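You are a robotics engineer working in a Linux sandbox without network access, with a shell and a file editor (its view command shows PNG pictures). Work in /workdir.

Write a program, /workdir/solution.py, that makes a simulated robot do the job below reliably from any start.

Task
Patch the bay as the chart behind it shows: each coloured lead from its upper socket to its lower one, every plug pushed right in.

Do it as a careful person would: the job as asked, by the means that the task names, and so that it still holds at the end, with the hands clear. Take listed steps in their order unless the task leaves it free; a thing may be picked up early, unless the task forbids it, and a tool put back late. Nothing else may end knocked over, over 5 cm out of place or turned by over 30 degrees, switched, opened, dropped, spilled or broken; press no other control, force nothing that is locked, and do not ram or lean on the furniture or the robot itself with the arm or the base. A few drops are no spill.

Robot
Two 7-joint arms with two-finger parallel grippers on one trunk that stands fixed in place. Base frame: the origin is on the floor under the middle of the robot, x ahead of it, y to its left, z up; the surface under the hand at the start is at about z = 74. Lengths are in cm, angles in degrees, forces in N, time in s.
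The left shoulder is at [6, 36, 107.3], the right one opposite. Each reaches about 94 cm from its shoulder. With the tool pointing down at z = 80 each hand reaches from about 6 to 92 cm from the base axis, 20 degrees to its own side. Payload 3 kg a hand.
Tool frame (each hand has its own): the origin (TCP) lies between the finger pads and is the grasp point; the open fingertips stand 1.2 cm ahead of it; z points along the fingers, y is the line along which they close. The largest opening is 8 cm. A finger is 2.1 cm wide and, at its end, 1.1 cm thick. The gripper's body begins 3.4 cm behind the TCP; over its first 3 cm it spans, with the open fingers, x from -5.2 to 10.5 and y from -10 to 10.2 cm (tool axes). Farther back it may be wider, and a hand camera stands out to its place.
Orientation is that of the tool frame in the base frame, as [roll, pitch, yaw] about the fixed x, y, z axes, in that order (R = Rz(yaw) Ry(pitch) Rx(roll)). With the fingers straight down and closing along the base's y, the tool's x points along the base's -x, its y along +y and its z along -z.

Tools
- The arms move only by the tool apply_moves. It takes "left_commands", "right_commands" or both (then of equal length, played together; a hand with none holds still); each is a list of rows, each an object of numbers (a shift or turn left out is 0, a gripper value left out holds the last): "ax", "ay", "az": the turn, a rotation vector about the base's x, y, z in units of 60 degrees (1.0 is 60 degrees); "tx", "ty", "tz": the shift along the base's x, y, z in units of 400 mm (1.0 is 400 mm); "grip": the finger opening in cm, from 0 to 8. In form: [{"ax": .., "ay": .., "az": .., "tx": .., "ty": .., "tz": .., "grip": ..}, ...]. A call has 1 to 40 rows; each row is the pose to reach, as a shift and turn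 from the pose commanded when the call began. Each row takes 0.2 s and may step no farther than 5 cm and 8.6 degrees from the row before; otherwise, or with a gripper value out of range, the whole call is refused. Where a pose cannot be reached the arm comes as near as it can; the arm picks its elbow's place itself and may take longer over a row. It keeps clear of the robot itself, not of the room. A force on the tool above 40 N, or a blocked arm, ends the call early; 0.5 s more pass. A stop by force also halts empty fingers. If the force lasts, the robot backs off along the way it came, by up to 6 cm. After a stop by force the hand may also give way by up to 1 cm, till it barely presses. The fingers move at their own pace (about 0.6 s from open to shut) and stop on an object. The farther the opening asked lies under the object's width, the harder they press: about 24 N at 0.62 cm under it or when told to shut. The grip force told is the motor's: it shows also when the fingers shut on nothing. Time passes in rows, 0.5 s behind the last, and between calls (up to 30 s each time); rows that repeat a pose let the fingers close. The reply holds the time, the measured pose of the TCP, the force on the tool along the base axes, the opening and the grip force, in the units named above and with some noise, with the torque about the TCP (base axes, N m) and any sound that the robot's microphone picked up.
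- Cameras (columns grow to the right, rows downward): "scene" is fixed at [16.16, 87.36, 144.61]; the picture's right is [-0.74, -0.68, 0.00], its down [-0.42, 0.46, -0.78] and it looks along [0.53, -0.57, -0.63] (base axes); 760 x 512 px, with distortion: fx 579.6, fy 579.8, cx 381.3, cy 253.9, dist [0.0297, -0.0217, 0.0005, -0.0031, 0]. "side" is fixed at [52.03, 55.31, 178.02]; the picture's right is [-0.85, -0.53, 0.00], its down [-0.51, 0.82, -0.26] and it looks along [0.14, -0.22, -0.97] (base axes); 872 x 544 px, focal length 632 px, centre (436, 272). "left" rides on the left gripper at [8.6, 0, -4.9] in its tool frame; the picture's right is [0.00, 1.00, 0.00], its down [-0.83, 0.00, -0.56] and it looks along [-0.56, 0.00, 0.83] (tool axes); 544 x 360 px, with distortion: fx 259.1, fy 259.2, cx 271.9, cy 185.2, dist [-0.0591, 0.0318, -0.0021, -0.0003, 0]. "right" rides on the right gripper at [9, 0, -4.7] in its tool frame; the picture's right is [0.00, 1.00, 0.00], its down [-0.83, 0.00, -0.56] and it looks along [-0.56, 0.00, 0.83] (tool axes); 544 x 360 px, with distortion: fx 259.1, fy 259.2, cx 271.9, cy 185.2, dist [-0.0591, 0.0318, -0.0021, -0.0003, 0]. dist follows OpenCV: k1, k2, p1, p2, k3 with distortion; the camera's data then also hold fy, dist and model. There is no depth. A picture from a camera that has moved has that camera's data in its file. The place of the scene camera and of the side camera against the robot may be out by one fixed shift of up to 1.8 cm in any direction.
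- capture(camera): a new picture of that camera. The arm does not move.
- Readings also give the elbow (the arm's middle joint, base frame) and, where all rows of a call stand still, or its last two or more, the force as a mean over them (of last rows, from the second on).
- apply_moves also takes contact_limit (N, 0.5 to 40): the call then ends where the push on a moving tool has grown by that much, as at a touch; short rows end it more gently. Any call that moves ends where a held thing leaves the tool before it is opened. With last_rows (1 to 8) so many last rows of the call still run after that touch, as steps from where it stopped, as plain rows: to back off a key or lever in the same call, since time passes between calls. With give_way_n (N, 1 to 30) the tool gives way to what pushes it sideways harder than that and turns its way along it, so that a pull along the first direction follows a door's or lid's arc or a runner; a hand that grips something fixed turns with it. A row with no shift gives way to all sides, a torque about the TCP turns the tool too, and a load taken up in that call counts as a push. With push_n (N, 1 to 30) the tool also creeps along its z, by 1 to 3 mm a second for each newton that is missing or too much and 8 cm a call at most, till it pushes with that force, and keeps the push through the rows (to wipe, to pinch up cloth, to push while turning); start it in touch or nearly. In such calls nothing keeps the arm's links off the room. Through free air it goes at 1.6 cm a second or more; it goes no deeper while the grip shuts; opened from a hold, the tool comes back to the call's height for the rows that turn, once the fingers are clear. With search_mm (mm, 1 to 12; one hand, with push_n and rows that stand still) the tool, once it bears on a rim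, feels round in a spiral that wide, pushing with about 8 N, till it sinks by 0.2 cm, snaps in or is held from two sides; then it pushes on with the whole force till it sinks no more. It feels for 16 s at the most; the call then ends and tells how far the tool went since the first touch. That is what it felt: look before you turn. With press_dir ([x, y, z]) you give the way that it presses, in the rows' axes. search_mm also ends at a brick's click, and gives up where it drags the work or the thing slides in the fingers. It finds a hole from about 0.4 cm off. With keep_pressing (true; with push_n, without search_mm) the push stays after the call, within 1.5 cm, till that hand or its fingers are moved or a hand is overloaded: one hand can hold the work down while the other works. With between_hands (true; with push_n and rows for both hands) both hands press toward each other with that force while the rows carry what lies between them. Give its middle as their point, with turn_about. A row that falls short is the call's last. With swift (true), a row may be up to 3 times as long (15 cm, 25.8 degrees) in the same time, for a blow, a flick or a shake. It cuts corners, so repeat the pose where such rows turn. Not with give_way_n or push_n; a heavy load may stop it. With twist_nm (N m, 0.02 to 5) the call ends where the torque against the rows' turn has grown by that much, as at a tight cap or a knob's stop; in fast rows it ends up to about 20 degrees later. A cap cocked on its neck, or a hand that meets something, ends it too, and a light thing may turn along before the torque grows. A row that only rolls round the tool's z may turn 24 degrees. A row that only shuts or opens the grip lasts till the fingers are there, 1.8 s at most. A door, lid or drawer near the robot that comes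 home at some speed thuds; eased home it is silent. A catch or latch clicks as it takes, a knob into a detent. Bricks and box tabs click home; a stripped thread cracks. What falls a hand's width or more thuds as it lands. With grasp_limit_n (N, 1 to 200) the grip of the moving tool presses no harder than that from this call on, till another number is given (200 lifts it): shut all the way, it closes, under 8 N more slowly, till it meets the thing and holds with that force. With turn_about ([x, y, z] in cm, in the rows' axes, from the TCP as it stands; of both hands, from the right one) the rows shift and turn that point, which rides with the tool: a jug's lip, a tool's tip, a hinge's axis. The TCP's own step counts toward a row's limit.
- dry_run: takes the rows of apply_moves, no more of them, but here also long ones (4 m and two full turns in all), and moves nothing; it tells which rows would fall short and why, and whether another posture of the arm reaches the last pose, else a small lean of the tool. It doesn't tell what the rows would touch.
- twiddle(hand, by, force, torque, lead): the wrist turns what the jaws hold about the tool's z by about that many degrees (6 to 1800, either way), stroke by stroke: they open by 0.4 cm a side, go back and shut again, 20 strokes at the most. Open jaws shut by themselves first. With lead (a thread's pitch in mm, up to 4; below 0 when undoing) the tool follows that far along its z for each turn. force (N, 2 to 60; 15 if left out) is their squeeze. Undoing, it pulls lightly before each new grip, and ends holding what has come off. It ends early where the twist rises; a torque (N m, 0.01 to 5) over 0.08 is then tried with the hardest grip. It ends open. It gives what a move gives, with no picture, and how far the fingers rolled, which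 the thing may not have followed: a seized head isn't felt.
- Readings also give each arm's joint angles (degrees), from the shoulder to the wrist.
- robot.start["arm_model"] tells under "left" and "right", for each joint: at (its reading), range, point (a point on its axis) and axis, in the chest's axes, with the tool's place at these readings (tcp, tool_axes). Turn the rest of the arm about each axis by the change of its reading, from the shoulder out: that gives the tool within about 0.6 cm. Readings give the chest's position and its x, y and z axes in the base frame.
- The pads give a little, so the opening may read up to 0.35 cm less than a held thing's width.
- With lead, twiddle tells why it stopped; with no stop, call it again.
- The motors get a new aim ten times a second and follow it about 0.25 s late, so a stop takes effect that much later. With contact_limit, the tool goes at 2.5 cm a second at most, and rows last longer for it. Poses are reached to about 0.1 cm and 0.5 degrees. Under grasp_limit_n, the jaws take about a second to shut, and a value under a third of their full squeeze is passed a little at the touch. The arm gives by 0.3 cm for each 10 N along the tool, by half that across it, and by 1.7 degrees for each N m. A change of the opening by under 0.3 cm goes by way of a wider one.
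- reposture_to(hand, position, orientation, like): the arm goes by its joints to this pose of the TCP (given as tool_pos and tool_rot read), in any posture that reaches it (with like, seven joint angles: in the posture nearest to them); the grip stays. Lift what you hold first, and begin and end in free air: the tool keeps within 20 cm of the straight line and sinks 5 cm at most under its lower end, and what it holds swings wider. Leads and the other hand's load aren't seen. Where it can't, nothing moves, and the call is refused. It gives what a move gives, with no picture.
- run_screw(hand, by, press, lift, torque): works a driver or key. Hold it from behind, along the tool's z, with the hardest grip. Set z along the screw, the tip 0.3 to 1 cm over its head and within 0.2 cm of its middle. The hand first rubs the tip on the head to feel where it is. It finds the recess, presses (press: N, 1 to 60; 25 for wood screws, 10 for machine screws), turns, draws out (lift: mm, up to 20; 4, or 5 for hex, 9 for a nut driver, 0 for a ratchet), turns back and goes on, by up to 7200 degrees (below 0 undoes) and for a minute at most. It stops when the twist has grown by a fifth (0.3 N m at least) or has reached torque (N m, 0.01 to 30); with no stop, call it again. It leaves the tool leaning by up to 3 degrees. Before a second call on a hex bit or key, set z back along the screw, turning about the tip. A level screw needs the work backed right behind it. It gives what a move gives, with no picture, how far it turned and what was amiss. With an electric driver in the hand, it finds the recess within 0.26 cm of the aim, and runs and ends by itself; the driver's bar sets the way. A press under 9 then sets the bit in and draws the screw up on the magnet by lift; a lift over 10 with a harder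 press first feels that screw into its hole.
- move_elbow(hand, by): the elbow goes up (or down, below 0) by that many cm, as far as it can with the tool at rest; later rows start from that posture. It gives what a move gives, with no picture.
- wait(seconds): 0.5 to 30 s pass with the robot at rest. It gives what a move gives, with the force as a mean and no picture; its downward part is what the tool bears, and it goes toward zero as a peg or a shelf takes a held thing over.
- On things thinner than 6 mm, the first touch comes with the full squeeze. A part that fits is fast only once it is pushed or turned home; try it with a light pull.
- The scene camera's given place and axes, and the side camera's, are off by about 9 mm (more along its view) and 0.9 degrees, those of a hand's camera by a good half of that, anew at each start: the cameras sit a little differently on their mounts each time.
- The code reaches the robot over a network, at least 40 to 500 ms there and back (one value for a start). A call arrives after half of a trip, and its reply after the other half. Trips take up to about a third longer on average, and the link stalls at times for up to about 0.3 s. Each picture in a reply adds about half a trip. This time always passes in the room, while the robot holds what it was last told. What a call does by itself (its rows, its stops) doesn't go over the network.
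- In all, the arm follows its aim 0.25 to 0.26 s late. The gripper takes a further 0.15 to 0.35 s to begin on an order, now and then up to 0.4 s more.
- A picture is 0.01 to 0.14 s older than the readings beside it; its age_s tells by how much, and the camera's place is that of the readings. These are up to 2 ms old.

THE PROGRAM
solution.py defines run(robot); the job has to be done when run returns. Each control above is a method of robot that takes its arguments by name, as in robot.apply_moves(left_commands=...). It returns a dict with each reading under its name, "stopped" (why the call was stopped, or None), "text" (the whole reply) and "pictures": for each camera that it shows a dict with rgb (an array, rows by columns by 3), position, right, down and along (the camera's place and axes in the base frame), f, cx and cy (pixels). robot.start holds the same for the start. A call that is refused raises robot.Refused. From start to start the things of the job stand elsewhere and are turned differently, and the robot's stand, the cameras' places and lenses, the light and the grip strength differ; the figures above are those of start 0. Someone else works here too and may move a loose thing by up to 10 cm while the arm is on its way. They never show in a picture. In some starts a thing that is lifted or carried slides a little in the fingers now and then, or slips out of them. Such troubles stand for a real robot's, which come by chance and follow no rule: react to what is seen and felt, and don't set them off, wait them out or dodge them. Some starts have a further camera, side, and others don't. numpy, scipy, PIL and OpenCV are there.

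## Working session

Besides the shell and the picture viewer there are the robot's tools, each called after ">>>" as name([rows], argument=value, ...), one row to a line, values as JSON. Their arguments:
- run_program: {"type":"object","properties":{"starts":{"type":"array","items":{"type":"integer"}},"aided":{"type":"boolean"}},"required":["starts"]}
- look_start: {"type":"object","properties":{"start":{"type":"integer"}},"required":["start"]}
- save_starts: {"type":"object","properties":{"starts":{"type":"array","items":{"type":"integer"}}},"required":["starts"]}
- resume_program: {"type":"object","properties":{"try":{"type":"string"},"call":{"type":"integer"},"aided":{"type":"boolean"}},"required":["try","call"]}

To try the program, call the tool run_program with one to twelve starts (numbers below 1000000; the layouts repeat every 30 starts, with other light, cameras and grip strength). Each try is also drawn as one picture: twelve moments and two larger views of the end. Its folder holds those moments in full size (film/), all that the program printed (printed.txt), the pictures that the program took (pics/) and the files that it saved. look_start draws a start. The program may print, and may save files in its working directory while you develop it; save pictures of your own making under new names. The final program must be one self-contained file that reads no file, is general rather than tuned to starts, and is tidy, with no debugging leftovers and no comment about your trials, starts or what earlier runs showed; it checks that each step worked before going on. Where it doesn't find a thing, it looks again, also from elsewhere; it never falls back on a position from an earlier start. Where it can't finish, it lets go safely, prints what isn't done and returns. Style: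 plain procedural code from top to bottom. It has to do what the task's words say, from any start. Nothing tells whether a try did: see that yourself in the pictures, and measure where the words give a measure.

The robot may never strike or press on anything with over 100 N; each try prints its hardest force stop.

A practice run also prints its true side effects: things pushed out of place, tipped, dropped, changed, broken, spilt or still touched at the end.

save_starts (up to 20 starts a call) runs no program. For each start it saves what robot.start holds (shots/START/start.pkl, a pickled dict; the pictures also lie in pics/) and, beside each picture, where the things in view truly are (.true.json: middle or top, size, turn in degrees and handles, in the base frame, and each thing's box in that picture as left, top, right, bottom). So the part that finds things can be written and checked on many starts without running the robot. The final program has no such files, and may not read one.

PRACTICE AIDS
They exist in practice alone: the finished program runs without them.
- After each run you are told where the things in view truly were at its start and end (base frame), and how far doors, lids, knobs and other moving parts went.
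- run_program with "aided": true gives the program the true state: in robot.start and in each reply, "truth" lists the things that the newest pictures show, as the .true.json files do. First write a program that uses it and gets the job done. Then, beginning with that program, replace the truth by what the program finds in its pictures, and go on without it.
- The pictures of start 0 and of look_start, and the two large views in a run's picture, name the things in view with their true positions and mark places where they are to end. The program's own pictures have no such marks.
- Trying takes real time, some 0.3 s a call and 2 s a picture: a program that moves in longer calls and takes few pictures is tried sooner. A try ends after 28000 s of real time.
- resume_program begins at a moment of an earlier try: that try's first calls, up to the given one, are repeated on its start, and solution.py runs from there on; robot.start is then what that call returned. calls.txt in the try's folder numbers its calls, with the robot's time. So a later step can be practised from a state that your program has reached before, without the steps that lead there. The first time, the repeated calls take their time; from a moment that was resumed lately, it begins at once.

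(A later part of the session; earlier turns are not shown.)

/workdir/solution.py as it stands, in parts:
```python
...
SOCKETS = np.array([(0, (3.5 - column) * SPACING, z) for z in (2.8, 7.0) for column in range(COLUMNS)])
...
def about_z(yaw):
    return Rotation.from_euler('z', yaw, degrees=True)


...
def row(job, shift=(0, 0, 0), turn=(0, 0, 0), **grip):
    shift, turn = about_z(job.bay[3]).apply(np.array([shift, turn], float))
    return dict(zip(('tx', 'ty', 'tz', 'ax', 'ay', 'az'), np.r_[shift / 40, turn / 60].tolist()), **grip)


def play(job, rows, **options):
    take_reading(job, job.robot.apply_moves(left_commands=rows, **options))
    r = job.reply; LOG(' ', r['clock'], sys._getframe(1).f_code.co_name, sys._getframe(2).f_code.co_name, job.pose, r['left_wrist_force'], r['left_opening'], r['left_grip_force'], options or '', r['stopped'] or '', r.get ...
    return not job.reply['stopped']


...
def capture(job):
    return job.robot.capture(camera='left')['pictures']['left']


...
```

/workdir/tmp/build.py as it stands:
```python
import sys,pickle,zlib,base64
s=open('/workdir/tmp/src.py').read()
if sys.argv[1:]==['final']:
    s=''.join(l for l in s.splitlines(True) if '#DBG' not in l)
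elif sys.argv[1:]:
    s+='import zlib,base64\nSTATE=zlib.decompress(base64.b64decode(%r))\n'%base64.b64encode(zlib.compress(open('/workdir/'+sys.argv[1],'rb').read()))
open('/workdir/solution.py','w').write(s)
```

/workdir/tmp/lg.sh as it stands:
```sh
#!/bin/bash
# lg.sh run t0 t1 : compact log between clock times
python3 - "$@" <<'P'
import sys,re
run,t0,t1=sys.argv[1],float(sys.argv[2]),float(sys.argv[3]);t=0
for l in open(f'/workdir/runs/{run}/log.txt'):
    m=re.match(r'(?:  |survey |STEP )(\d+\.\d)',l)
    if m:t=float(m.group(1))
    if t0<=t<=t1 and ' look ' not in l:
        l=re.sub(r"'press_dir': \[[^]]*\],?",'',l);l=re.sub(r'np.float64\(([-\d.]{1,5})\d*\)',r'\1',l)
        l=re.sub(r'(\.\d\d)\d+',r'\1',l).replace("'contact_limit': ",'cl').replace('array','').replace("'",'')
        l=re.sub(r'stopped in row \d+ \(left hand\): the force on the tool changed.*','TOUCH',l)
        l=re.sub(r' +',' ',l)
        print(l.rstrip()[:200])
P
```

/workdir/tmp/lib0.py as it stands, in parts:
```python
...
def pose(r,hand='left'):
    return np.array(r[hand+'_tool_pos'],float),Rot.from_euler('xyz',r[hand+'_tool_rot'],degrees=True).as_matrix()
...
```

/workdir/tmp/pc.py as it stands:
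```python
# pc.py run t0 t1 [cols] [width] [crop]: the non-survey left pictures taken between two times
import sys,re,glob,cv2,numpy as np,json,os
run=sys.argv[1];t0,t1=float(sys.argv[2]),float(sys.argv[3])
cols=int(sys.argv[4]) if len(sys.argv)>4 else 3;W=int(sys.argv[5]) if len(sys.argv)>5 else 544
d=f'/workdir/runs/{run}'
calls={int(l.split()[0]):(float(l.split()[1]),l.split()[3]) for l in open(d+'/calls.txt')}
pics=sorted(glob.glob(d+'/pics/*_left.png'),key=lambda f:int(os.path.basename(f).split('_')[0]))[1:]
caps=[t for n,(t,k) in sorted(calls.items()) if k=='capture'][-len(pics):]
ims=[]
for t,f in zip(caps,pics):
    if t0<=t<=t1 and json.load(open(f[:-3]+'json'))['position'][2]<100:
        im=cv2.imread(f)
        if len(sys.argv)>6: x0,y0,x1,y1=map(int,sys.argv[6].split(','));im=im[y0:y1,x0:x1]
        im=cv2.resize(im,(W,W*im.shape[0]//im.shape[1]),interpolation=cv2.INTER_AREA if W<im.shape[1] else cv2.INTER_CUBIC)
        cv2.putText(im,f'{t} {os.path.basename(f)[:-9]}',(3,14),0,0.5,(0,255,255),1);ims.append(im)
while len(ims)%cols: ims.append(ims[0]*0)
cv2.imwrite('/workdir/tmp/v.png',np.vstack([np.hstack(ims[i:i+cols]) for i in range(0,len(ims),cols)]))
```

```bash
cd /workdir; tmp/lg.sh 015_start26 560 760; python3 tmp/pc.py 015_start26 560 800 3 544
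```

```text
 bay [ 0.04 -0. 0. -0.15] 0.96
survey 567.6 unseen [] emptied set() [132, 182, 166, 134, 91, 138, 109, 160]
 plug 2 [-20.1 15.62 0.82 108.34 -0.24] 0.81 0.82
 plug 3 [-19.45 -5.77 0.98 249.15 -0.08] 0.76 0.91
 plug 4 [-16.05 30.39 0.74 330.92 0.03] 0.72 0.86
 plug 4 [-14. 34.13 0.78 330.66 0.59] 0.68 0.84
 plug 5 [-13.01 -31.01 0.69 8.79 -0.04] 0.87 0.92
 plug 5 [-12.23 -35.23 0.68 9.43 0.17] 0.81 0.87
 plug 6 [-7.47 -6.52 0.7 0.55 -0.52] 0.85 0.73
 plug 6 [-7.64 -2.27 0.98 -1.27 0.77] 0.61 0.5
 plug 7 [-16.77 12.55 0.89 95.26 5.09] 0.92 0.88
STEP 567.6 socket 10 lead 2 half []
 option {cost: 0.0, pose: ([-19.94, 15.14, 1.61, 108.34, 7.76]), opening: 3, style: (8, 0, 0.5, 0.55), plug: ([-20.1 , 15.62, 0.82, 108.34, -0.24]), extra: 0, side: 0}
 577.6 move hover [-19.14 -1.69 23.71 108.21 7.5 ] [0.1, -0.6, 0.9] 2.98 0.0
 579.2 move hover [-19.67 15.29 21.89 108.21 7.5 ] [-0.3, -0.3, 0.1] 2.98 0.0
 581.6 move hover [-20.09 15.11 5.68 108.33 8.1 ] [-1.0, 0.0, 0.5] 2.98 0.1
 close [-20.13 15.59 0.78 108.62 -0.19] [-0.03 -0.03 -0.04 0.28 0.05] 0.93
 585.7 move feel [-19.88 15.1 1.91 108.73 8.1 ] [0.0, -0.8, 0.3] 2.98 0.0 {cl5} TOUCH
 586.5 set_grip fill [-19.89 15.11 1.92 108.73 8.1 ] [0.5, 0.4, -0.5] 2.98 0.1
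RESULT False
 589.2 move withdraw [-19.59 15.15 22.02 108.73 8.1 ] [0.6, -0.3, -0.5] 2.98 0.1
 bay [0. 0. 0. 0.] 0.96
survey 601.7 unseen [] emptied set() [142, 178, 175, 137, 97, 144, 84, 165]
 plug 2 [-20.08 15.59 0.77 107.54 -0.5 ] 0.85 0.84
 plug 3 [-19.27 -5.78 0.96 250.32 -0.04] 0.75 0.91
 plug 4 [-16.09 30.39 0.76 330.92 -0.05] 0.74 0.86
 plug 4 [-14.02 34.12 0.79 331.06 0.06] 0.71 0.84
 plug 5 [-12.99 -30.97 0.72 9.56 0.08] 0.83 0.9
 plug 5 [-12.26 -35.18 0.7 10.14 0.08] 0.81 0.9
 plug 6 [-7.47 -6.5 0.7 0.66 -0.43] 0.85 0.71
 plug 7 [-16.75 12.57 0.9 92.77 -0.17] 0.92 0.87
STEP 601.7 socket 11 lead 3 half []
 option {cost: 0.5, pose: ([ -19.1 , -5.31, 2. , -109.68, 7.96]), opening: 2.3, style: (8, 0, 0.5, 0.3), plug: ([ -19.27, -5.78, 0.96, -109.68, -0.04]), extra: 0, side: 0}
 612.4 move hover [ -18.98 -5.47 22.08 -109.89 7.8 ] [0.0, 0.1, 0.0] 2.22 0.1
 615.8 move hover [ -19.22 -5.44 5.8 -109.57 8.1 ] [0.6, -0.7, -0.3] 2.22 0.1
 close [ -19.29 -5.78 0.97 -110.27 -0.01] [-0.02 0. 0.01 -0.59 0.03] 0.9
 619.8 move feel [ -19.14 -5.35 2.08 -110.07 8.1 ] [0.3, 0.1, -0.2] 2.22 0.1 {cl5}
 621.0 set_grip take_plug [ -19.14 -5.34 2.09 -110.07 8. ] [-0.4, -0.9, 0.7] 1.28 36.0
 629.0 move feel [-8.46 2.01 11.58 -0.19 8. ] [0.6, -0.4, -0.2] 1.28 35.9 {cl5}
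 631.8 move feel [-6.11 2.17 8.21 0.31 8. ] [0.0, -0.4, -0.9] 1.28 35.8 {cl6}
 635.5 move feel [-4.13 2.14 7.8 0.06 7.5 ] [0.0, 0.7, -2.0] 1.28 36.4 {cl5} TOUCH
 645.6 start_pin fill [-2.81 2.23 8.16 -0.7 7.3 ] [-2.3, 0.5, -1.2] 1.28 36.0 {push_n: 8, search_mm: 8} stopped in row 3 (left hand): it sank and bears again, or is held from two sides; the commanded 
 pin [ 1.96 0.13 0.04 -0.7 -0.73]
 647.1 set_grip fill [-2.81 2.23 8.17 -0.7 7.3 ] [0.3, 0.8, -0.3] 2.18 0.1
 649.6 move feel [-6.15 2.13 7.62 -0.03 27.1 ] [0.9, 0.0, 0.0] 2.18 0.0 {cl6}
 650.8 set_grip push_home [-6.14 2.1 7.63 -0.03 27. ] [-0.3, -1.0, 0.2] 0.91 0.2
 653.3 move feel [-5. 2.15 7.5 0.03 26.6 ] [-0.5, -0.1, -0.4] 0.91 0.0 {cl17} TOUCH
 home 11 0.98 False False
 654.1 move push_home [-5.53 2.14 7.56 -0.02 27. ] [-0.7, 0.2, -0.7] 0.91 0.1
 657.5 move feel [-4.07 2.09 7.62 0.18 26.4 ] [-6.1, 0.5, 1.9] 0.91 0.5 {cl24} TOUCH
 home 11 0.05 True True
 658.9 move push_home [-5.36 2.14 7.63 0.07 27.2 ] [-0.1, -0.2, -0.1] 2.22 0.0
RESULT True
 661.1 move withdraw [-8.97 1.93 21.96 0.07 27.1 ] [-1.0, 0.3, 0.1] 2.22 0.1
 bay [ 0. 0. 0. -0.15] 0.94
survey 671.7 unseen [] emptied set() [151, 172, 163, 91, 94, 135, 126, 184]
 plug 2 [-16.56 13.05 1.01 119.75 -0.89] 0.87 0.77
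 plug 4 [-16.07 30.38 0.76 330.6 0.09] 0.73 0.87
 plug 4 [-13.99 34.12 0.79 331.03 0.11] 0.71 0.8
 plug 5 [-13. -30.99 0.7 8.86 -0.12] 0.85 0.91
 plug 5 [-12.29 -35.21 0.69 9.56 -0.04] 0.83 0.91
 plug 6 [-7.53 -6.51 0.71 0.79 -0.37] 0.9 0.71
 plug 6 [-7.57 -2.21 0.79 0.27 0.04] 0.55 0.45
 plug 7 [-14.75 12.25 0.93 81.09 -3.9 ] 0.72 0.63
STEP 671.7 socket 10 lead 2 half []
 option {cost: 6.54, pose: ([-16.32, 12.62, 1.8 , 131.75, 7.11]), opening: 3, style: (8, 12, 0.5, 0.55), plug: ([-16.56, 13.05, 1.01, 119.75, -0.89]), extra: 0, side: 0}
 cable namespace(cost=15.66, pose=([-15.37, 1.59, 1.25, 73.42, 0. ]), opening=2, plug=([-11.26, 15.4 , 0.5 , 73.42, 0. ]), middle=([-15.37, 1.59, 0.5 ]))
 682.4 move hover [-17.13 -27.86 26.12 128.88 6.7 ] [0.0, 0.1, -0.8] 3.03 0.0
 short of [-16.9 -11.03 24.39 131.75 7.11]
 683.2 set_grip fill [-17.12 -27.85 26.11 128.79 6.6 ] [-0.1, 0.3, 0.0] 3.03 0.0
RESULT False
 bay [-0.04 0. 0. -0.15] 0.95
survey 695.9 unseen [] emptied set() [151, 157, 174, 86, 107, 139, 135, 174]
 plug 2 [-16.6 12.98 1.15 122.5 -4.4 ] 0.81 0.8
 plug 4 [-16.07 30.42 0.73 331.22 0.08] 0.74 0.87
 plug 4 [-13.99 34.16 0.75 330.67 0.04] 0.68 0.82
 plug 5 [-13. -30.99 0.7 9.36 0. ] 0.85 0.92
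 plug 5 [-12.25 -35.22 0.67 9.6 -0.25] 0.83 0.91
 plug 6 [-7.49 -6.49 0.7 0.39 -2.27] 0.78 0.67
 plug 6 [-7.6 -2.24 0.84 -0.34 0.93] 0.63 0.51
 plug 7 [-14.78 12.31 0.91 81.72 -1.73] 0.71 0.64
STEP 695.9 socket 10 lead 2 half []
 option {cost: 8.22, pose: ([-16.37, 12.62, 2.09, 134.5 , 12.6 ]), opening: 3, style: (17, 12, 0.5, 0.55), plug: ([-16.6 , 12.98, 1.15, 122.5 , -4.4 ]), extra: 0, side: 0}
 cable namespace(cost=15.39, pose=([-15.21, 2.18, 1.25, 67.97, 0. ]), opening=2, plug=([-10.48, 13.88, 0.43, 67.97, 0. ]), middle=([-15.21, 2.18, 0.43]))
 706.9 move hover [-17.02 15.19 22.81 134.3 12.4 ] [0.5, -1.3, 0.0] 3.0 0.0
 707.8 move hover [-16.39 12.74 22.02 134.75 12.7 ] [-0.6, -0.1, 0.5] 3.0 0.0
 710.2 move hover [-15.99 12.36 5.96 134.77 12.7 ] [0.3, -0.2, 0.7] 3.0 0.0
 close [-16.59 12.98 1.07 119.94 -10.87] [ 0.01 0.01 -0.07 -2.55 -6.47] 0.84
 714.5 move feel [-16.4 12.68 2.72 132.96 9.3 ] [-0.5, -0.3, 1.2] 3.0 0.0 {cl5} TOUCH
 715.3 set_grip fill [-16.52 12.69 2.71 132.96 9.3 ] [-0.7, 0.1, 1.0] 3.0 0.0
RESULT False
 717.8 move withdraw [-16.59 12.85 22.09 132.94 9.4 ] [0.0, -0.1, -0.2] 3.0 0.1
 bay [ 0. 0.04 0. -0.15] 0.95
survey 730.6 unseen [] emptied set() [145, 152, 159, 88, 97, 148, 128, 188]
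 plug 2 [-16.59 12.9 1.12 123.33 -8.17] 0.81 0.81
 plug 4 [-16.1 30.39 0.78 331.13 -0.03] 0.72 0.85
 plug 4 [-14.04 34.13 0.8 331.05 0.06] 0.71 0.8
 plug 5 [-12.99 -30.97 0.7 9.71 0.21] 0.82 0.9
 plug 5 [-12.27 -35.18 0.71 10.03 -0.33] 0.78 0.83
 plug 6 [-7.5 -6.5 0.7 0.8 -0.98] 0.73 0.71
 plug 6 [-7.51 -2.22 0.73 0.07 -0.07] 0.58 0.5
 plug 7 [-14.78 12.25 0.99 83.32 -0.23] 0.72 0.65
STEP 730.6 socket 10 lead 2 half []
 option {cost: 9.60, pose: ([-16.4 , 12.61, 2.22, 123.33, -0.17]), opening: 3, style: (8, 0, 0.5, 0.3), plug: ([-16.59, 12.9 , 1.12, 123.33, -8.17]), extra: 0, side: 0}
 cable namespace(cost=14.64, pose=([-15.08, 2.48, 1.25, 64.61, 0. ]), opening=2, plug=([-9.81, 13.58, 0.53, 64.61, 0. ]), middle=([-15.08, 2.48, 0.53]))
 743.7 move hover [-15.51 -10.57 24.69 123.23 0.1 ] [-0.4, 0.5, 0.1] 3.0 0.0
 745.7 move hover [-16.59 12.53 22.31 123.12 -0.5 ] [0.2, -0.2, -0.2] 3.0 0.2
 748.1 move hover [-16.39 12.73 6.06 123.72 0.2 ] [-0.2, -0.3, -0.6] 3.0 0.0
 close [-16.63 12.9 0.98 124.57 -8.98] [-0.04 0. -0.15 1.24 -0.81] 0.95
 752.3 move feel [-16.27 12.51 2.54 123.73 -0.8 ] [-0.3, 0.0, -0.1] 3.0 0.1 {cl5} TOUCH
 753.1 set_grip fill [-16.27 12.51 2.55 123.73 -0.8 ] [-0.2, -0.8, 0.2] 3.0 0.1
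RESULT False
 756.3 move withdraw [-16.44 12.67 22.05 123.72 -0.8 ] [-0.1, -0.1, 0.1] 3.0 0.1
```

View /workdir/tmp/v.png

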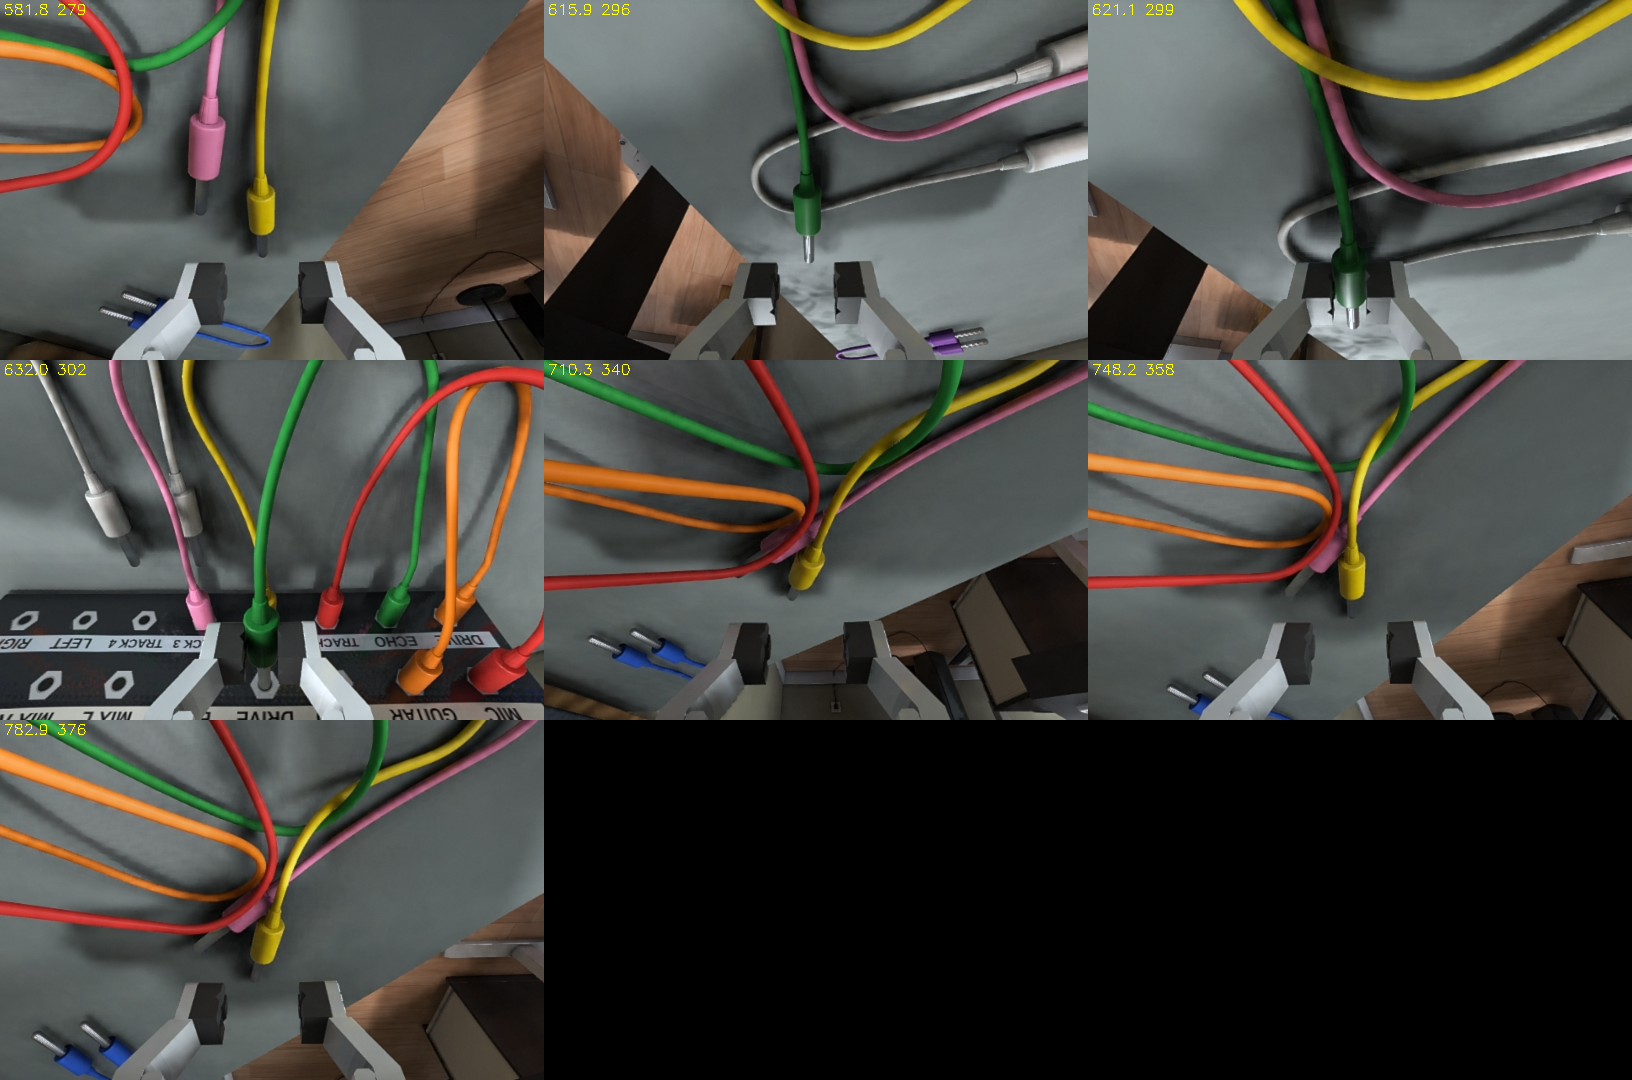

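```bash
cd /workdir; tmp/lg.sh 015_start19 330 385; awk '$2>345 && $2<385' runs/015_start19/calls.txt | cut -c1-150; ls runs/015_start19/*.pkl; grep -h "start_pin fill" runs/015_start*/log.txt | sed 's/.*search_mm.: 8}//' | sort | uniq -c | sort -rn | head -20 | cut -c1-400
```

```text
 330.8 move hover [ -20.32 2.14 21.95 -108.45 7.9 ] [-0.1, 0.0, 0.2] 2.99 0.2
 334.2 move hover [ -20.34 2.19 5.99 -108.86 8. ] [0.2, -0.2, 0.7] 2.99 0.1
 close [ -20.53 1.56 0.7 -109.85 0.07] [-0.01 -0.08 -0.29 -1.11 0.06] 0.91
 339.7 move feel [ -20.4 2.06 1.65 -109.36 8. ] [-0.6, 0.5, 1.1] 2.99 0.1 {cl5} TOUCH
 341.1 set_grip take_plug [ -20.41 2.06 1.66 -109.36 8. ] [0.7, 0.6, 0.0] 1.3 21.9
 350.3 move feel [-8.64 10.53 11.38 0.11 8.1 ] [0.4, 0.0, -0.3] 1.3 22.2 {cl5}
 353.5 move feel [-6.09 10.39 7.99 -0.05 7.8 ] [-0.1, 0.5, 0.0] 1.3 21.4 {cl6}
 356.9 move feel [-4.57 10.49 7.91 0.01 8.1 ] [-0.6, 0.2, 0.2] 1.3 22.4 {cl5} TOUCH
 360.9 start_pin fill [-3.72 10.55 8.12 -0.05 8.3 ] [-0.1, 0.1, 0.2] 1.3 21.9 {push_n: 8, search_mm: 8} stopped in row 3 (left hand): it sank and bears again, or is held from two sides; the commanded 
 pin [ 1.09 0.05 0.16 -0.05 0.3 ]
 362.7 move fill [-6.99 10.56 8.16 0.04 8.2 ] [0.1, 0.0, -0.1] 1.3 21.9
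 park [-6.48 10.56 7.2 0.04 0. ] [ -20.81 3.18 1.84 -112. 8.2 ]
 372.2 move feel [ -20.81 3.17 7.42 -111.77 8.1 ] [-0.9, -0.2, -0.8] 1.3 21.8 {cl5}
 374.0 move feel [ -20.77 3.07 5.06 -112.27 8.1 ] [-0.7, -0.5, -0.2] 1.3 21.8 {cl5}
 376.6 move feel [ -20.78 3.31 1.81 -111.73 8.3 ] [0.4, -0.1, -0.2] 1.3 21.4 {cl4}
 378.5 set_grip put_down [ -20.78 3.31 1.82 -111.83 8.3 ] [-0.2, -0.2, -0.2] 2.96 0.1
 379.6 set_grip fill [ -20.79 3.31 1.81 -111.83 8.4 ] [-0.2, 0.0, -0.7] 2.96 0.0
RESULT False
 382.4 move withdraw [ -20.84 3.34 22.05 -111.72 8.3 ] [1.2, -0.7, -0.9] 2.96 0.1
126 350.3 s apply_moves
127 353.5 s apply_moves
128 353.9 s capture
129 356.9 s apply_moves
130 360.9 s apply_moves
131 362.7 s apply_moves
132 372.2 s apply_moves
133 374.0 s apply_moves
134 376.6 s apply_moves
135 378.5 s apply_moves
136 379.6 s apply_moves
137 382.4 s apply_moves
runs/015_start19/job027.pkl
runs/015_start19/job113.pkl
runs/015_start19/job206.pkl
runs/015_start19/job298.pkl
runs/015_start19/job379.pkl
runs/015_start19/job460.pkl
runs/015_start19/job541.pkl
runs/015_start19/job619.pkl
runs/015_start19/job674.pkl
runs/015_start19/job729.pkl
runs/015_start19/job803.pkl
runs/015_start19/job879.pkl
     29  stopped in row 3 (left hand): it sank and bears again, or is held from two sides; the commanded pose is now the measured one 
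     12   
```

```bash
cd /workdir; python3 tmp/build.py runs/015_start19/job298.pkl; cat >> solution.py <<'E'
def patch(job):
    inward = about_z(job.bay[3]).apply([1.0, 0, 0]).tolist()
    mouth = SOCKETS[9] + (0.4, 0, 0)
    def show(n):
        r=job.reply
        plug=[t for t in r.get('truth',[]) if 'orange' in str(t.get('name',''))] if isinstance(r.get('truth'),list) else ''
        print(n, r['clock'], job.pose, r['left_wrist_force'], r['left_moment'], r['stopped'])
    show('start')
    for d in (0, -3, 3, 2, 2, 2, 2, 2):
        about = about_z(job.bay[3]).apply(mouth - job.pose[:3]).tolist()
        play(job, [row(job, turn=(0, -d, 0))] * 4, push_n=8, press_dir=inward, turn_about=about)
        show(d)
    r=job.robot.capture(camera='left')
    print([t for t in r['truth'] if 'orange' in str(t)][:3] if 'truth' in r else r.keys())
    return []
E
```

```text
(no output)
```

>>> resume_program(try="015_start19", call=130, aided=true)

```text
start 19: the program ran to its end; ended at 377 s after 9 calls; force stops 0; side effects: patch orange b is still touched; picture: runs/016_start19/film.png
truly, at the start (base frame, cm): red patch lead middle [73.9, 61.7, 74.3]; red plug middle [83.4, 63.6, 74.7], turned -112.0 degrees; red plug middle [81.9, 59.6, 74.7], turned -112.0 degrees; orange patch lead middle [69.3, 14.4, 74.3]; orange plug middle [79.0, 14.0, 74.7], turned -105.0 degrees; orange plug middle [77.9, 9.9, 74.7], turned -105.0 degrees; yellow patch lead middle [67.1, 39.7, 74.3]; yellow plug middle [76.5, 41.8, 74.7], turned -90.0 degrees; yellow plug middle [76.5, 37.5, 74.7], turned -90.0 degrees; green patch lead middle [65.8, 24.5, 74.3]; green plug middle [75.5, 25.5, 74.7], turned -97.0 degrees; green plug middle [74.9, 21.2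, 74.7], turned -97.0 degrees; blue patch lead middle [64.7, 64.0, 74.3]; blue plug middle [73.6, 67.8, 74.7], turned -79.0 degrees; blue plug middle [74.4, 63.6, 74.7], turned -79.0 degrees; purple patch lead middle [66.5, 8.7, 74.3]
truly, at the end (base frame, cm): red patch lead middle [73.9, 61.7, 74.3]; red plug middle [83.4, 63.6, 74.7], turned -112.0 degrees; red plug middle [81.9, 59.6, 74.7], turned -112.0 degrees; orange patch lead middle [73.3, 47.5, 76.6]; orange plug middle [82.8, 50.0, 76.8], turned -90.0 degrees; orange plug middle [81.6, 45.8, 80.8], turned -89.0 degrees; yellow patch lead middle [68.0, 39.1, 74.3]; yellow plug middle [78.1, 41.8, 74.7], turned -85.0 degrees; yellow plug middle [76.7, 37.8, 74.7], turned -81.0 degrees; green patch lead middle [69.6, 49.6, 75.5]; green plug middle [63.8, 62.5, 75.0], turned 16.0 degrees; green plug middle [82.8, 45.8, 76.8], turned -90.0 degrees; blue patch lead middle [64.7, 64.0, 74.3]; blue plug middle [73.6, 67.8, 74.7], turned -79.0 degrees; blue plug middle [74.4, 63.6, 74.7], turned -79.0 degrees; purple patch lead middle [66.5, 8.7, 74.3]
start 362.9 [-3.17 10.46  7.84  1.15  7.8 ] [-0.3, 0.9, -1.5] [0.01, -0.04, -0.02] stopped in row 3 (left hand): it sank and bears again, or is held from two sides; the commanded pose is now the measured one
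0 364.6 [-3.16 10.46  7.85  1.16  7.7 ] [-8.5, 0.3, 1.3] [-0.01, -0.12, -0.03] None
-3 366.3 [-3.08 10.48  7.99  1.18  4.6 ] [-6.8, 1.1, 0.0] [-0.04, -0.14, -0.02] None
3 368.0 [-3.12 10.49  7.83  1.06  7.3 ] [-7.6, -0.6, -0.4] [-0.02, -0.08, -0.02] None
2 369.6 [-3.06 10.47  7.67  0.96  9.3 ] [-8.5, -0.6, 0.7] [-0.02, -0.01, -0.02] None
2 371.2 [-3.02 10.5   7.52  1.06 11.3 ] [-8.0, 0.2, 0.7] [-0.01, 0.02, -0.06] None
2 372.9 [-3.04 10.49  7.41  0.93 13.  ] [-8.0, 0.2, 2.2] [-0.07, 0.17, -0.08] None
2 374.6 [-3.03 10.49  7.33  0.93 15.  ] [-8.4, 0.7, 1.9] [0.0, 0.22, -0.05] None
2 376.2 [-3.04 10.5   7.3   0.74 16.9 ] [-8.3, 0.1, 2.5] [-0.02, 0.24, -0.06] None
[{'name': 'orange patch lead', 'centre': [73.3, 47.5, 76.6], 'corners': [[69.0, 48.6, 74.2], [69.3, 45.2, 75.3], [78.5, 45.7, 80.7], [79.7, 50.0, 76.8]], 'top_z': 80.7}, {'name': 'orange plug', 'centre': [82.8, 50.0, 76.8], 'size': [1.4, 1.4, 6.6], 'yaw': -90.0, 'tilt': 90, 'foot_top_z': [76.1, 77.5]}, {'name': 'orange plug', 'centre': [81.6, 45.8, 80.8], 'size': [1.4, 1.4, 6.6], 'yaw': -89.0, 'tilt': 93, 'foot_top_z': [79.9, 81.8]}]
[]
```

```bash
cd /workdir; tmp/sm.sh 015_start21 015_start14 015_start12 2>&1 | cut -c1-200; cat tmp/sv.py
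```

```text
== 015_start21
44.3 s4 l7 at(-7,15,0.5,-3,1) 0.83 STOP@113.8 pin(1.49,0.07,-0.15) home 0.01s 
142.9 s3 l2 at(-8,2,0.7,-1,1) 0.87 STOP@209.0 pin(1.33,0.04,-0.01) home 0.97 home 0.01s 
241.8 s2 l0 at(-8,19,0.7,-2,1) 0.87 STOP@303.9 pin(1.36,0.07,0.) home -0.01s 
332.5 s1 l3 at(-7,-11,0.7,4,-10) 0.93 STOP@394.4 SEARCH pin(1.99,0.13,-0.02) home -0.02s 
431.1 s11 l3 cable CC0.89   <<<<<
473.2 s10 l2 at(-20,16,0.7,107,0) 0.93 STOP@514.6 SEARCH pin(1.91,0.06,0.07) home 0.02s 
562.7 s11 l3 at(-18,-5,1.1,-115,-12) 0.85 STOP@601.7 SEARCH pin(2.22,0.18,-0.16) home 0.84 home -0.02s 
652.8 s7 l6 at(-7,-7,0.5,-2,-8) 0.65 STOP@712.2 SEARCH pin(1.21,0.1,-0.37) home 0.01s 
747.6 s5 l4 at(-4,30,0.7,24,0) 0.9 STOP@811.1 pin(1.37,0.05,-0.05) home 0.02s 
839.3 s12 l4 at(-19,9,0.7,96,-0) 0.93 STOP@878.0 SEARCH pin(2.05,0.09,0.12) home 0.05 home -0.63   <<<<<
931.1 s12 l4 half home -0.01s 
975.4 s6 l5 at(-11,-31,0.7,-31,0) 0.96 STOP@1038.1 pin(1.46,0.05,0.02) home 0.01s 
1066.3 s13 l5 at(-18,-26,0.8,-105,0) 0.87 STOP@1108.8 SEARCH pin(1.85,0.05,-0.15) home 0.01s 
1141.5 s14 l6 at(-18,2,0.8,89,-14) 0.86 STOP@1178.4 SEARCH pin(0.8,0.03,-0.31) park   <<<<<
1222.2 s15 l7 cable CC0.98 STOP@1244.2   <<<<<
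1264.6 s14 l6 at(-15,-28,0.9,-90,-2) 0.71 STOP@1311.1 SEARCH pin(1.94,0.09,0.34) home -0.04s 
1351.2 s15 l7 at(-18,-16,0.7,-104,-1) 0.91 STOP@1390.0 pin(1.48,0.06,-0.07) home 0.0s 
1417.8 s0 l1 cable CC0.97 park   <<<<<
1474.1 s0 l1 cable CC0.96 park   <<<<<
== 015_start14
38.6 s4 l7 at(-8,11,0.7,-1,1) 0.97 STOP@98.7 pin(1.38,-0.01,-0.02) home 0.09s 
123.2 s1 l3 at(-7,-15,0.6,-1,-0) 0.96 STOP@189.7 pin(1.31,-0.11,-0.04) home 0.11s 
213.3 s0 l1 at(-8,-19,0.8,11,0) 0.83 STOP@271.4 SEARCH pin(2.02,-0.08,0.14) home 0.14s 
313.9 s9 l1 at(-19,-1,1.2,-102,-1) 0.92 STOP@353.0 SEARCH pin(1.76,-0.04,0.19) home 0.1s 
385.5 s3 l2 at(-8,6,0.7,-2,2) 0.91 pin(1.74,-0.06,0.01) home 0.1s 
469.2 s2 l0 at(1,26,0.7,-2,3) 0.89 STOP@531.2 SEARCH pin(1.81,-0.16,0.14) home -0.24   <<<<<
574.7 s2 l0 half home 0.1s 
619.3 s8 l0 cable at(-18,21,0.9,98,-0) 0.93 STOP@653.9 SEARCH pin(1.81,0.01,0.18) home 0.11s 
682.7 s10 l2 at(-18,-13,0.7,-97,-0) 0.88 STOP@721.3 SEARCH pin(2.04,-0.1,0.01) home 0.09s 
756.6 s11 l3 at(-18,25,0.8,104,0) 0.91 STOP@798.0 SEARCH pin(2.28,-0.09,0.01) home 0.07s 
832.9 s7 l6 at(-7,-7,0.6,-2,-5) 0.62 STOP@889.8 pin(1.52,-0.05,-0.06) home 0.07s 
913.4 s5 l4 at(-9,32,0.7,-7,0) 0.96 STOP@971.8 pin(1.36,-0.04,-0.03) home 0.08s 
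996.1 s12 l4 at(-18,8,0.7,96,-0) 0.94 STOP@1030.7 pin(1.34,-0.02,-0.03) home 0.09s 
1055.9 s6 l5 cable at(-4,-32,0.7,-75,0) 0.88 STOP@1080.0   <<<<<
1096.0 s6 l5 cable at(-4,-32,0.7,-75,0) 0.86 STOP@1118.8   <<<<<
1134.8 s6 l5 cable CC0.92 park   <<<<<
1189.9 s6 l5 at(-9,-36,0.7,-24,-0) 0.96 STOP@1255.4 pin(1.36,-0.,0.04) home 0.09s 
1278.9 s13 l5 at(-18,4,0.9,100,-1) 0.94 STOP@1312.8 SEARCH pin(1.9,-0.06,0.18) home 0.1s 
1339.6 s14 l6 at(-19,-26,0.8,-104,-0) 0.73 pin(1.63,-0.02,-0.03) home 0.07s 
1403.0 s15 l7 cable CC0.97 STOP@1419.3 park   <<<<<
1450.3 s15 l7 at(-19,10,0.9,101,-0) 0.91 STOP@1490.5 SEARCH pin(1.93,-0.02,0.19) home 0.08s 
== 015_start12
32.1 s4 l7 at(-8,11,0.7,-1,1) 0.94 STOP@88.5 SEARCH pin(2.28,-0.25,0.1) home -0.02s 
129.0 s0 l1 at(-5,-21,0.7,6,0) 0.88 STOP@188.1 SEARCH pin(1.8,-0.01,-0.09) home -0.01s 
214.1 s1 l3 at(-9,-10,0.7,3,-0) 0.91 STOP@265.8 SEARCH pin(2.32,-0.13,0.11) home -0.04s 
309.9 s9 l1 at(-20,0,0.8,-105,-1) 0.91 STOP@347.3 SEARCH pin(2.71,-0.04,0.03) home -0.05s 
385.1 s3 l2 at(-8,2,0.7,-1,0) 0.93 pin(1.7,-0.03,-0.01) home -0.02s 
462.3 s2 l0 at(-8,19,0.7,-1,1) 0.96 STOP@518.3 pin(1.31,-0.06,-0.01) home -0.04s 
539.5 s8 l0 at(-18,22,0.8,99,-0) 0.93 STOP@575.7 pin(1.32,-0.05,0.02) home -0.03s 
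596.2 s10 l2 at(-20,16,0.9,107,-3) 0.93 STOP@629.8 SEARCH pin(2.08,-0.05,0.11) home -0.03s 
655.0 s11 l3 at(-20,-7,1.1,-113,-0) 0.93 STOP@687.6 SEARCH pin(2.4,-0.13,0.07) home -0.06s 
729.3 s7 l6 at(-7,-7,0.5,-2,-9) 0.59 STOP@784.9 SEARCH pin(1.46,-0.03,-0.39) home -0.06s 
812.5 s5 l4 at(-6,31,0.7,61,0) 0.96 STOP@870.4 pin(1.47,-0.06,0.02) home 1.07 SHORT home -0.07s 
894.2 s12 l4 cable CC0.95 STOP@913.0 park STOP@919.4   <<<<<
940.4 s12 l4 cable CC0.95 STOP@957.6 park   <<<<<
986.2 s12 l4 at(-20,5,0.7,114,-2) 0.95 STOP@1019.4 pin(1.45,-0.07,-0.03) home 0.87 home -0.07s 
1043.7 s6 l5 at(1,-32,0.7,-13,0) 0.89 STOP@1108.8 SEARCH pin(2.26,-0.17,0.12) home -0.07s 
1148.8 s13 l5 at(-18,4,0.8,97,-0) 0.92 pin(1.59,-0.06,-0.02) home -0.03s 
1202.7 s14 l6 at(-17,-25,0.7,-78,0) 0.71 STOP@1237.1 SEARCH pin(2.56,-0.08,-0.12) home -0.07s 
1273.6 s15 l7 cable CC0.99 park   <<<<<
1316.5 s15 l7 at(-19,10,0.8,101,0) 0.93 STOP@1354.0 SEARCH pin(2.68,-0.13,-0.06) home -0.07s 
# sv.py run t0 t1 [station indexes] [cols] [width]: sheet of survey pictures
import sys,re,glob,cv2,numpy as np,json,os
run=sys.argv[1];t0,t1=float(sys.argv[2]),float(sys.argv[3])
want=[int(c) for c in (sys.argv[4] if len(sys.argv)>4 else '2')]
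cols=int(sys.argv[5]) if len(sys.argv)>5 else 3;W=int(sys.argv[6]) if len(sys.argv)>6 else 544
d=f'/workdir/runs/{run}'
calls={int(l.split()[0]):(float(l.split()[1]),l.split()[3]) for l in open(d+'/calls.txt')}
pics=sorted(glob.glob(d+'/pics/*_left.png'),key=lambda f:int(os.path.basename(f).split('_')[0]))[1:]
caps=[t for n,(t,k) in sorted(calls.items()) if k=='capture']
caps=caps[-len(pics):]
T=[float(l.split()[1]) for l in open(d+'/log.txt') if l.startswith('survey')]
ims=[]
for t in T:
    if t0<=t<=t1:
        k=max(i for i,c in enumerate(caps) if c<=t+0.6)
        fs=pics[k-4:k+1]
        fs.sort(key=lambda f:-json.load(open(f[:-3]+'json'))['position'][1])
        for w in want:
            im=cv2.imread(fs[w]);im=cv2.resize(im,(W,W*360//544),interpolation=cv2.INTER_AREA if W<544 else cv2.INTER_CUBIC)
            cv2.putText(im,f'{t} {os.path.basename(fs[w])[:-9]}',(3,14),0,0.5,(0,255,255),1);ims.append(im)
while len(ims)%cols: ims.append(ims[0]*0)
cv2.imwrite('/workdir/tmp/v.png',np.vstack([np.hstack(ims[i:i+cols]) for i in range(0,len(ims),cols)]))
```

```bash
cd /workdir; tmp/lg.sh 015_start21 1410 1540 | grep -v "move feel\|hover" | cut -c1-220; python3 tmp/sv.py 015_start21 1400 1600 34 2 760
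```

```text
 bay [ 0. 0. 0. -0.15] 0.94
survey 1417.8 unseen [] emptied set() [163, 173, 158, 103, 148, 125, 105, 116]
 plug 0 [-17.65 21.28 0.78 103.75 -0.08] 0.84 0.88
 plug 1 [ -4.86 -19.08 0.82 326.08 0.53] 0.62 0.64
 plug 1 [ -9.29 -15. 0.64 286.49 -0.34] 0.52 0.45
 plug 1 [ -6.7 45.09 1.19 311.28 -0.38] 0.51 0.3
 plug 1 [ -6.75 45.91 0.87 316. 0.39] 0.51 0.32
 plug 1 [ -6.82 -20.59 0.71 293.61 0.02] 0.51 0.65
STEP 1417.8 socket 0 lead 1 half []
 cable namespace(cost=4.82, pose=([-14.06, -12.55, 1.25, -44.36, 0. ]), opening=2, plug=([ -5.36, -21.06, 0.16, -44.36, 0. ]), middle=([-14.06, -12.55, 0.16]))
 close cable 0.97 [-0.07 -0.07 -0. ]
 1436.8 set_grip move_by_cable [-14.05 -12.6 1.17 -44.8 0.1 ] [-0.5, -0.1, 1.5] 0.29 33.3
 park [ -5.36 -21.06 0.16 -44.36 0. ] [-20.13 -22.02 1.7 -0.44 0.1 ]
 1454.9 set_grip put_down [-20.08 -21.96 1.7 -0. -0.1 ] [1.0, 0.9, -0.1] 2.97 0.0
 1456.6 set_grip move_by_cable [-20.08 -21.96 1.7 -0. -0.1 ] [-0.4, -0.2, -0.1] 2.47 0.0
RESULT False
 1459.7 move withdraw [-20.09 -22.03 21.95 -0. 0.1 ] [-0.4, -0.5, -0.6] 2.47 0.2
 bay [-0.04 -0. 0. 0. ] 0.92
survey 1474.1 unseen [] emptied set() [155, 168, 161, 111, 128, 118, 107, 128]
 out 4 0.0 0.42 0.42
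 out 3 0.0 0.46 0.46
 plug 0 [-17.66 21.28 0.77 104.22 0. ] 0.83 0.9
 plug 1 [ -9.86 -17.88 0.7 22.8 0.02] 0.76 0.72
 plug 1 [ -9.18 -20.59 0.77 345.25 -0.79] 0.7 0.78
STEP 1474.1 socket 0 lead 1 half []
 option {cost: 9.54, pose: ([-10.88, -18.31, 1.69, 44.8 , 26.02]), opening: 3, style: (26, 22, 1.1, 0.55), plug: ([ -9.86, -17.88, 0.7 , 22.8 , 0.02]), extra: 0.25, side: -1}
 option {cost: 9.1, pose: ([-10.24, -20.31, 1.77, -14.75, 25.21]), opening: 3, style: (26, 0, 1.1, 0.55), plug: ([ -9.18, -20.59, 0.77, -14.75, -0.79]), extra: 1.8, side: 1}
 cable namespace(cost=4.20, pose=([-17.05, -18.47, 1.75, -11.31, 0. ]), opening=2, plug=([ -9.18, -20.04, 1.35, -11.31, 0. ]), middle=([-17.05, -18.47, 1.35]))
 close cable 0.96 [0. 0. 0.]
 1494.2 set_grip move_by_cable [-17.01 -18.46 1.52 -11.2 0.3 ] [0.0, 0.3, -0.6] 0.28 32.7
 park [ -9.18 -20.04 1.35 -11.31 0. ] [-15.99 -21.99 1.71 0.11 0.3 ]
 1509.6 set_grip put_down [-15.93 -22.09 1.74 -0. 0.3 ] [-0.4, 1.4, 0.1] 2.93 0.1
 1511.0 set_grip move_by_cable [-15.93 -22.09 1.74 -0. 0.3 ] [0.1, 0.9, -0.2] 2.47 0.1
RESULT False
 1514.1 move withdraw [-16.04 -22.01 22.06 -0. 0.5 ] [0.4, -0.7, 0.0] 2.47 0.0
 bay [ 0. 0.04 0. -0.15] 0.95
survey 1528.0 unseen [] emptied set() [179, 189, 151, 96, 142, 123, 106, 125]
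 out 4 0.0 0.49 0.49
 out 3 0.3 0.47 0.46
 out 12 0.2 0.69 0.67
 plug 0 [-17.65 21.28 0.8 103.43 -0.21] 0.88 0.88
 plug 1 [ -8.09 -22.51 0.72 -7.13 0.12] 0.83 0.85
 plug 1 [-11.07 -18.79 0.75 50.91 -0.36] 0.76 0.83
```

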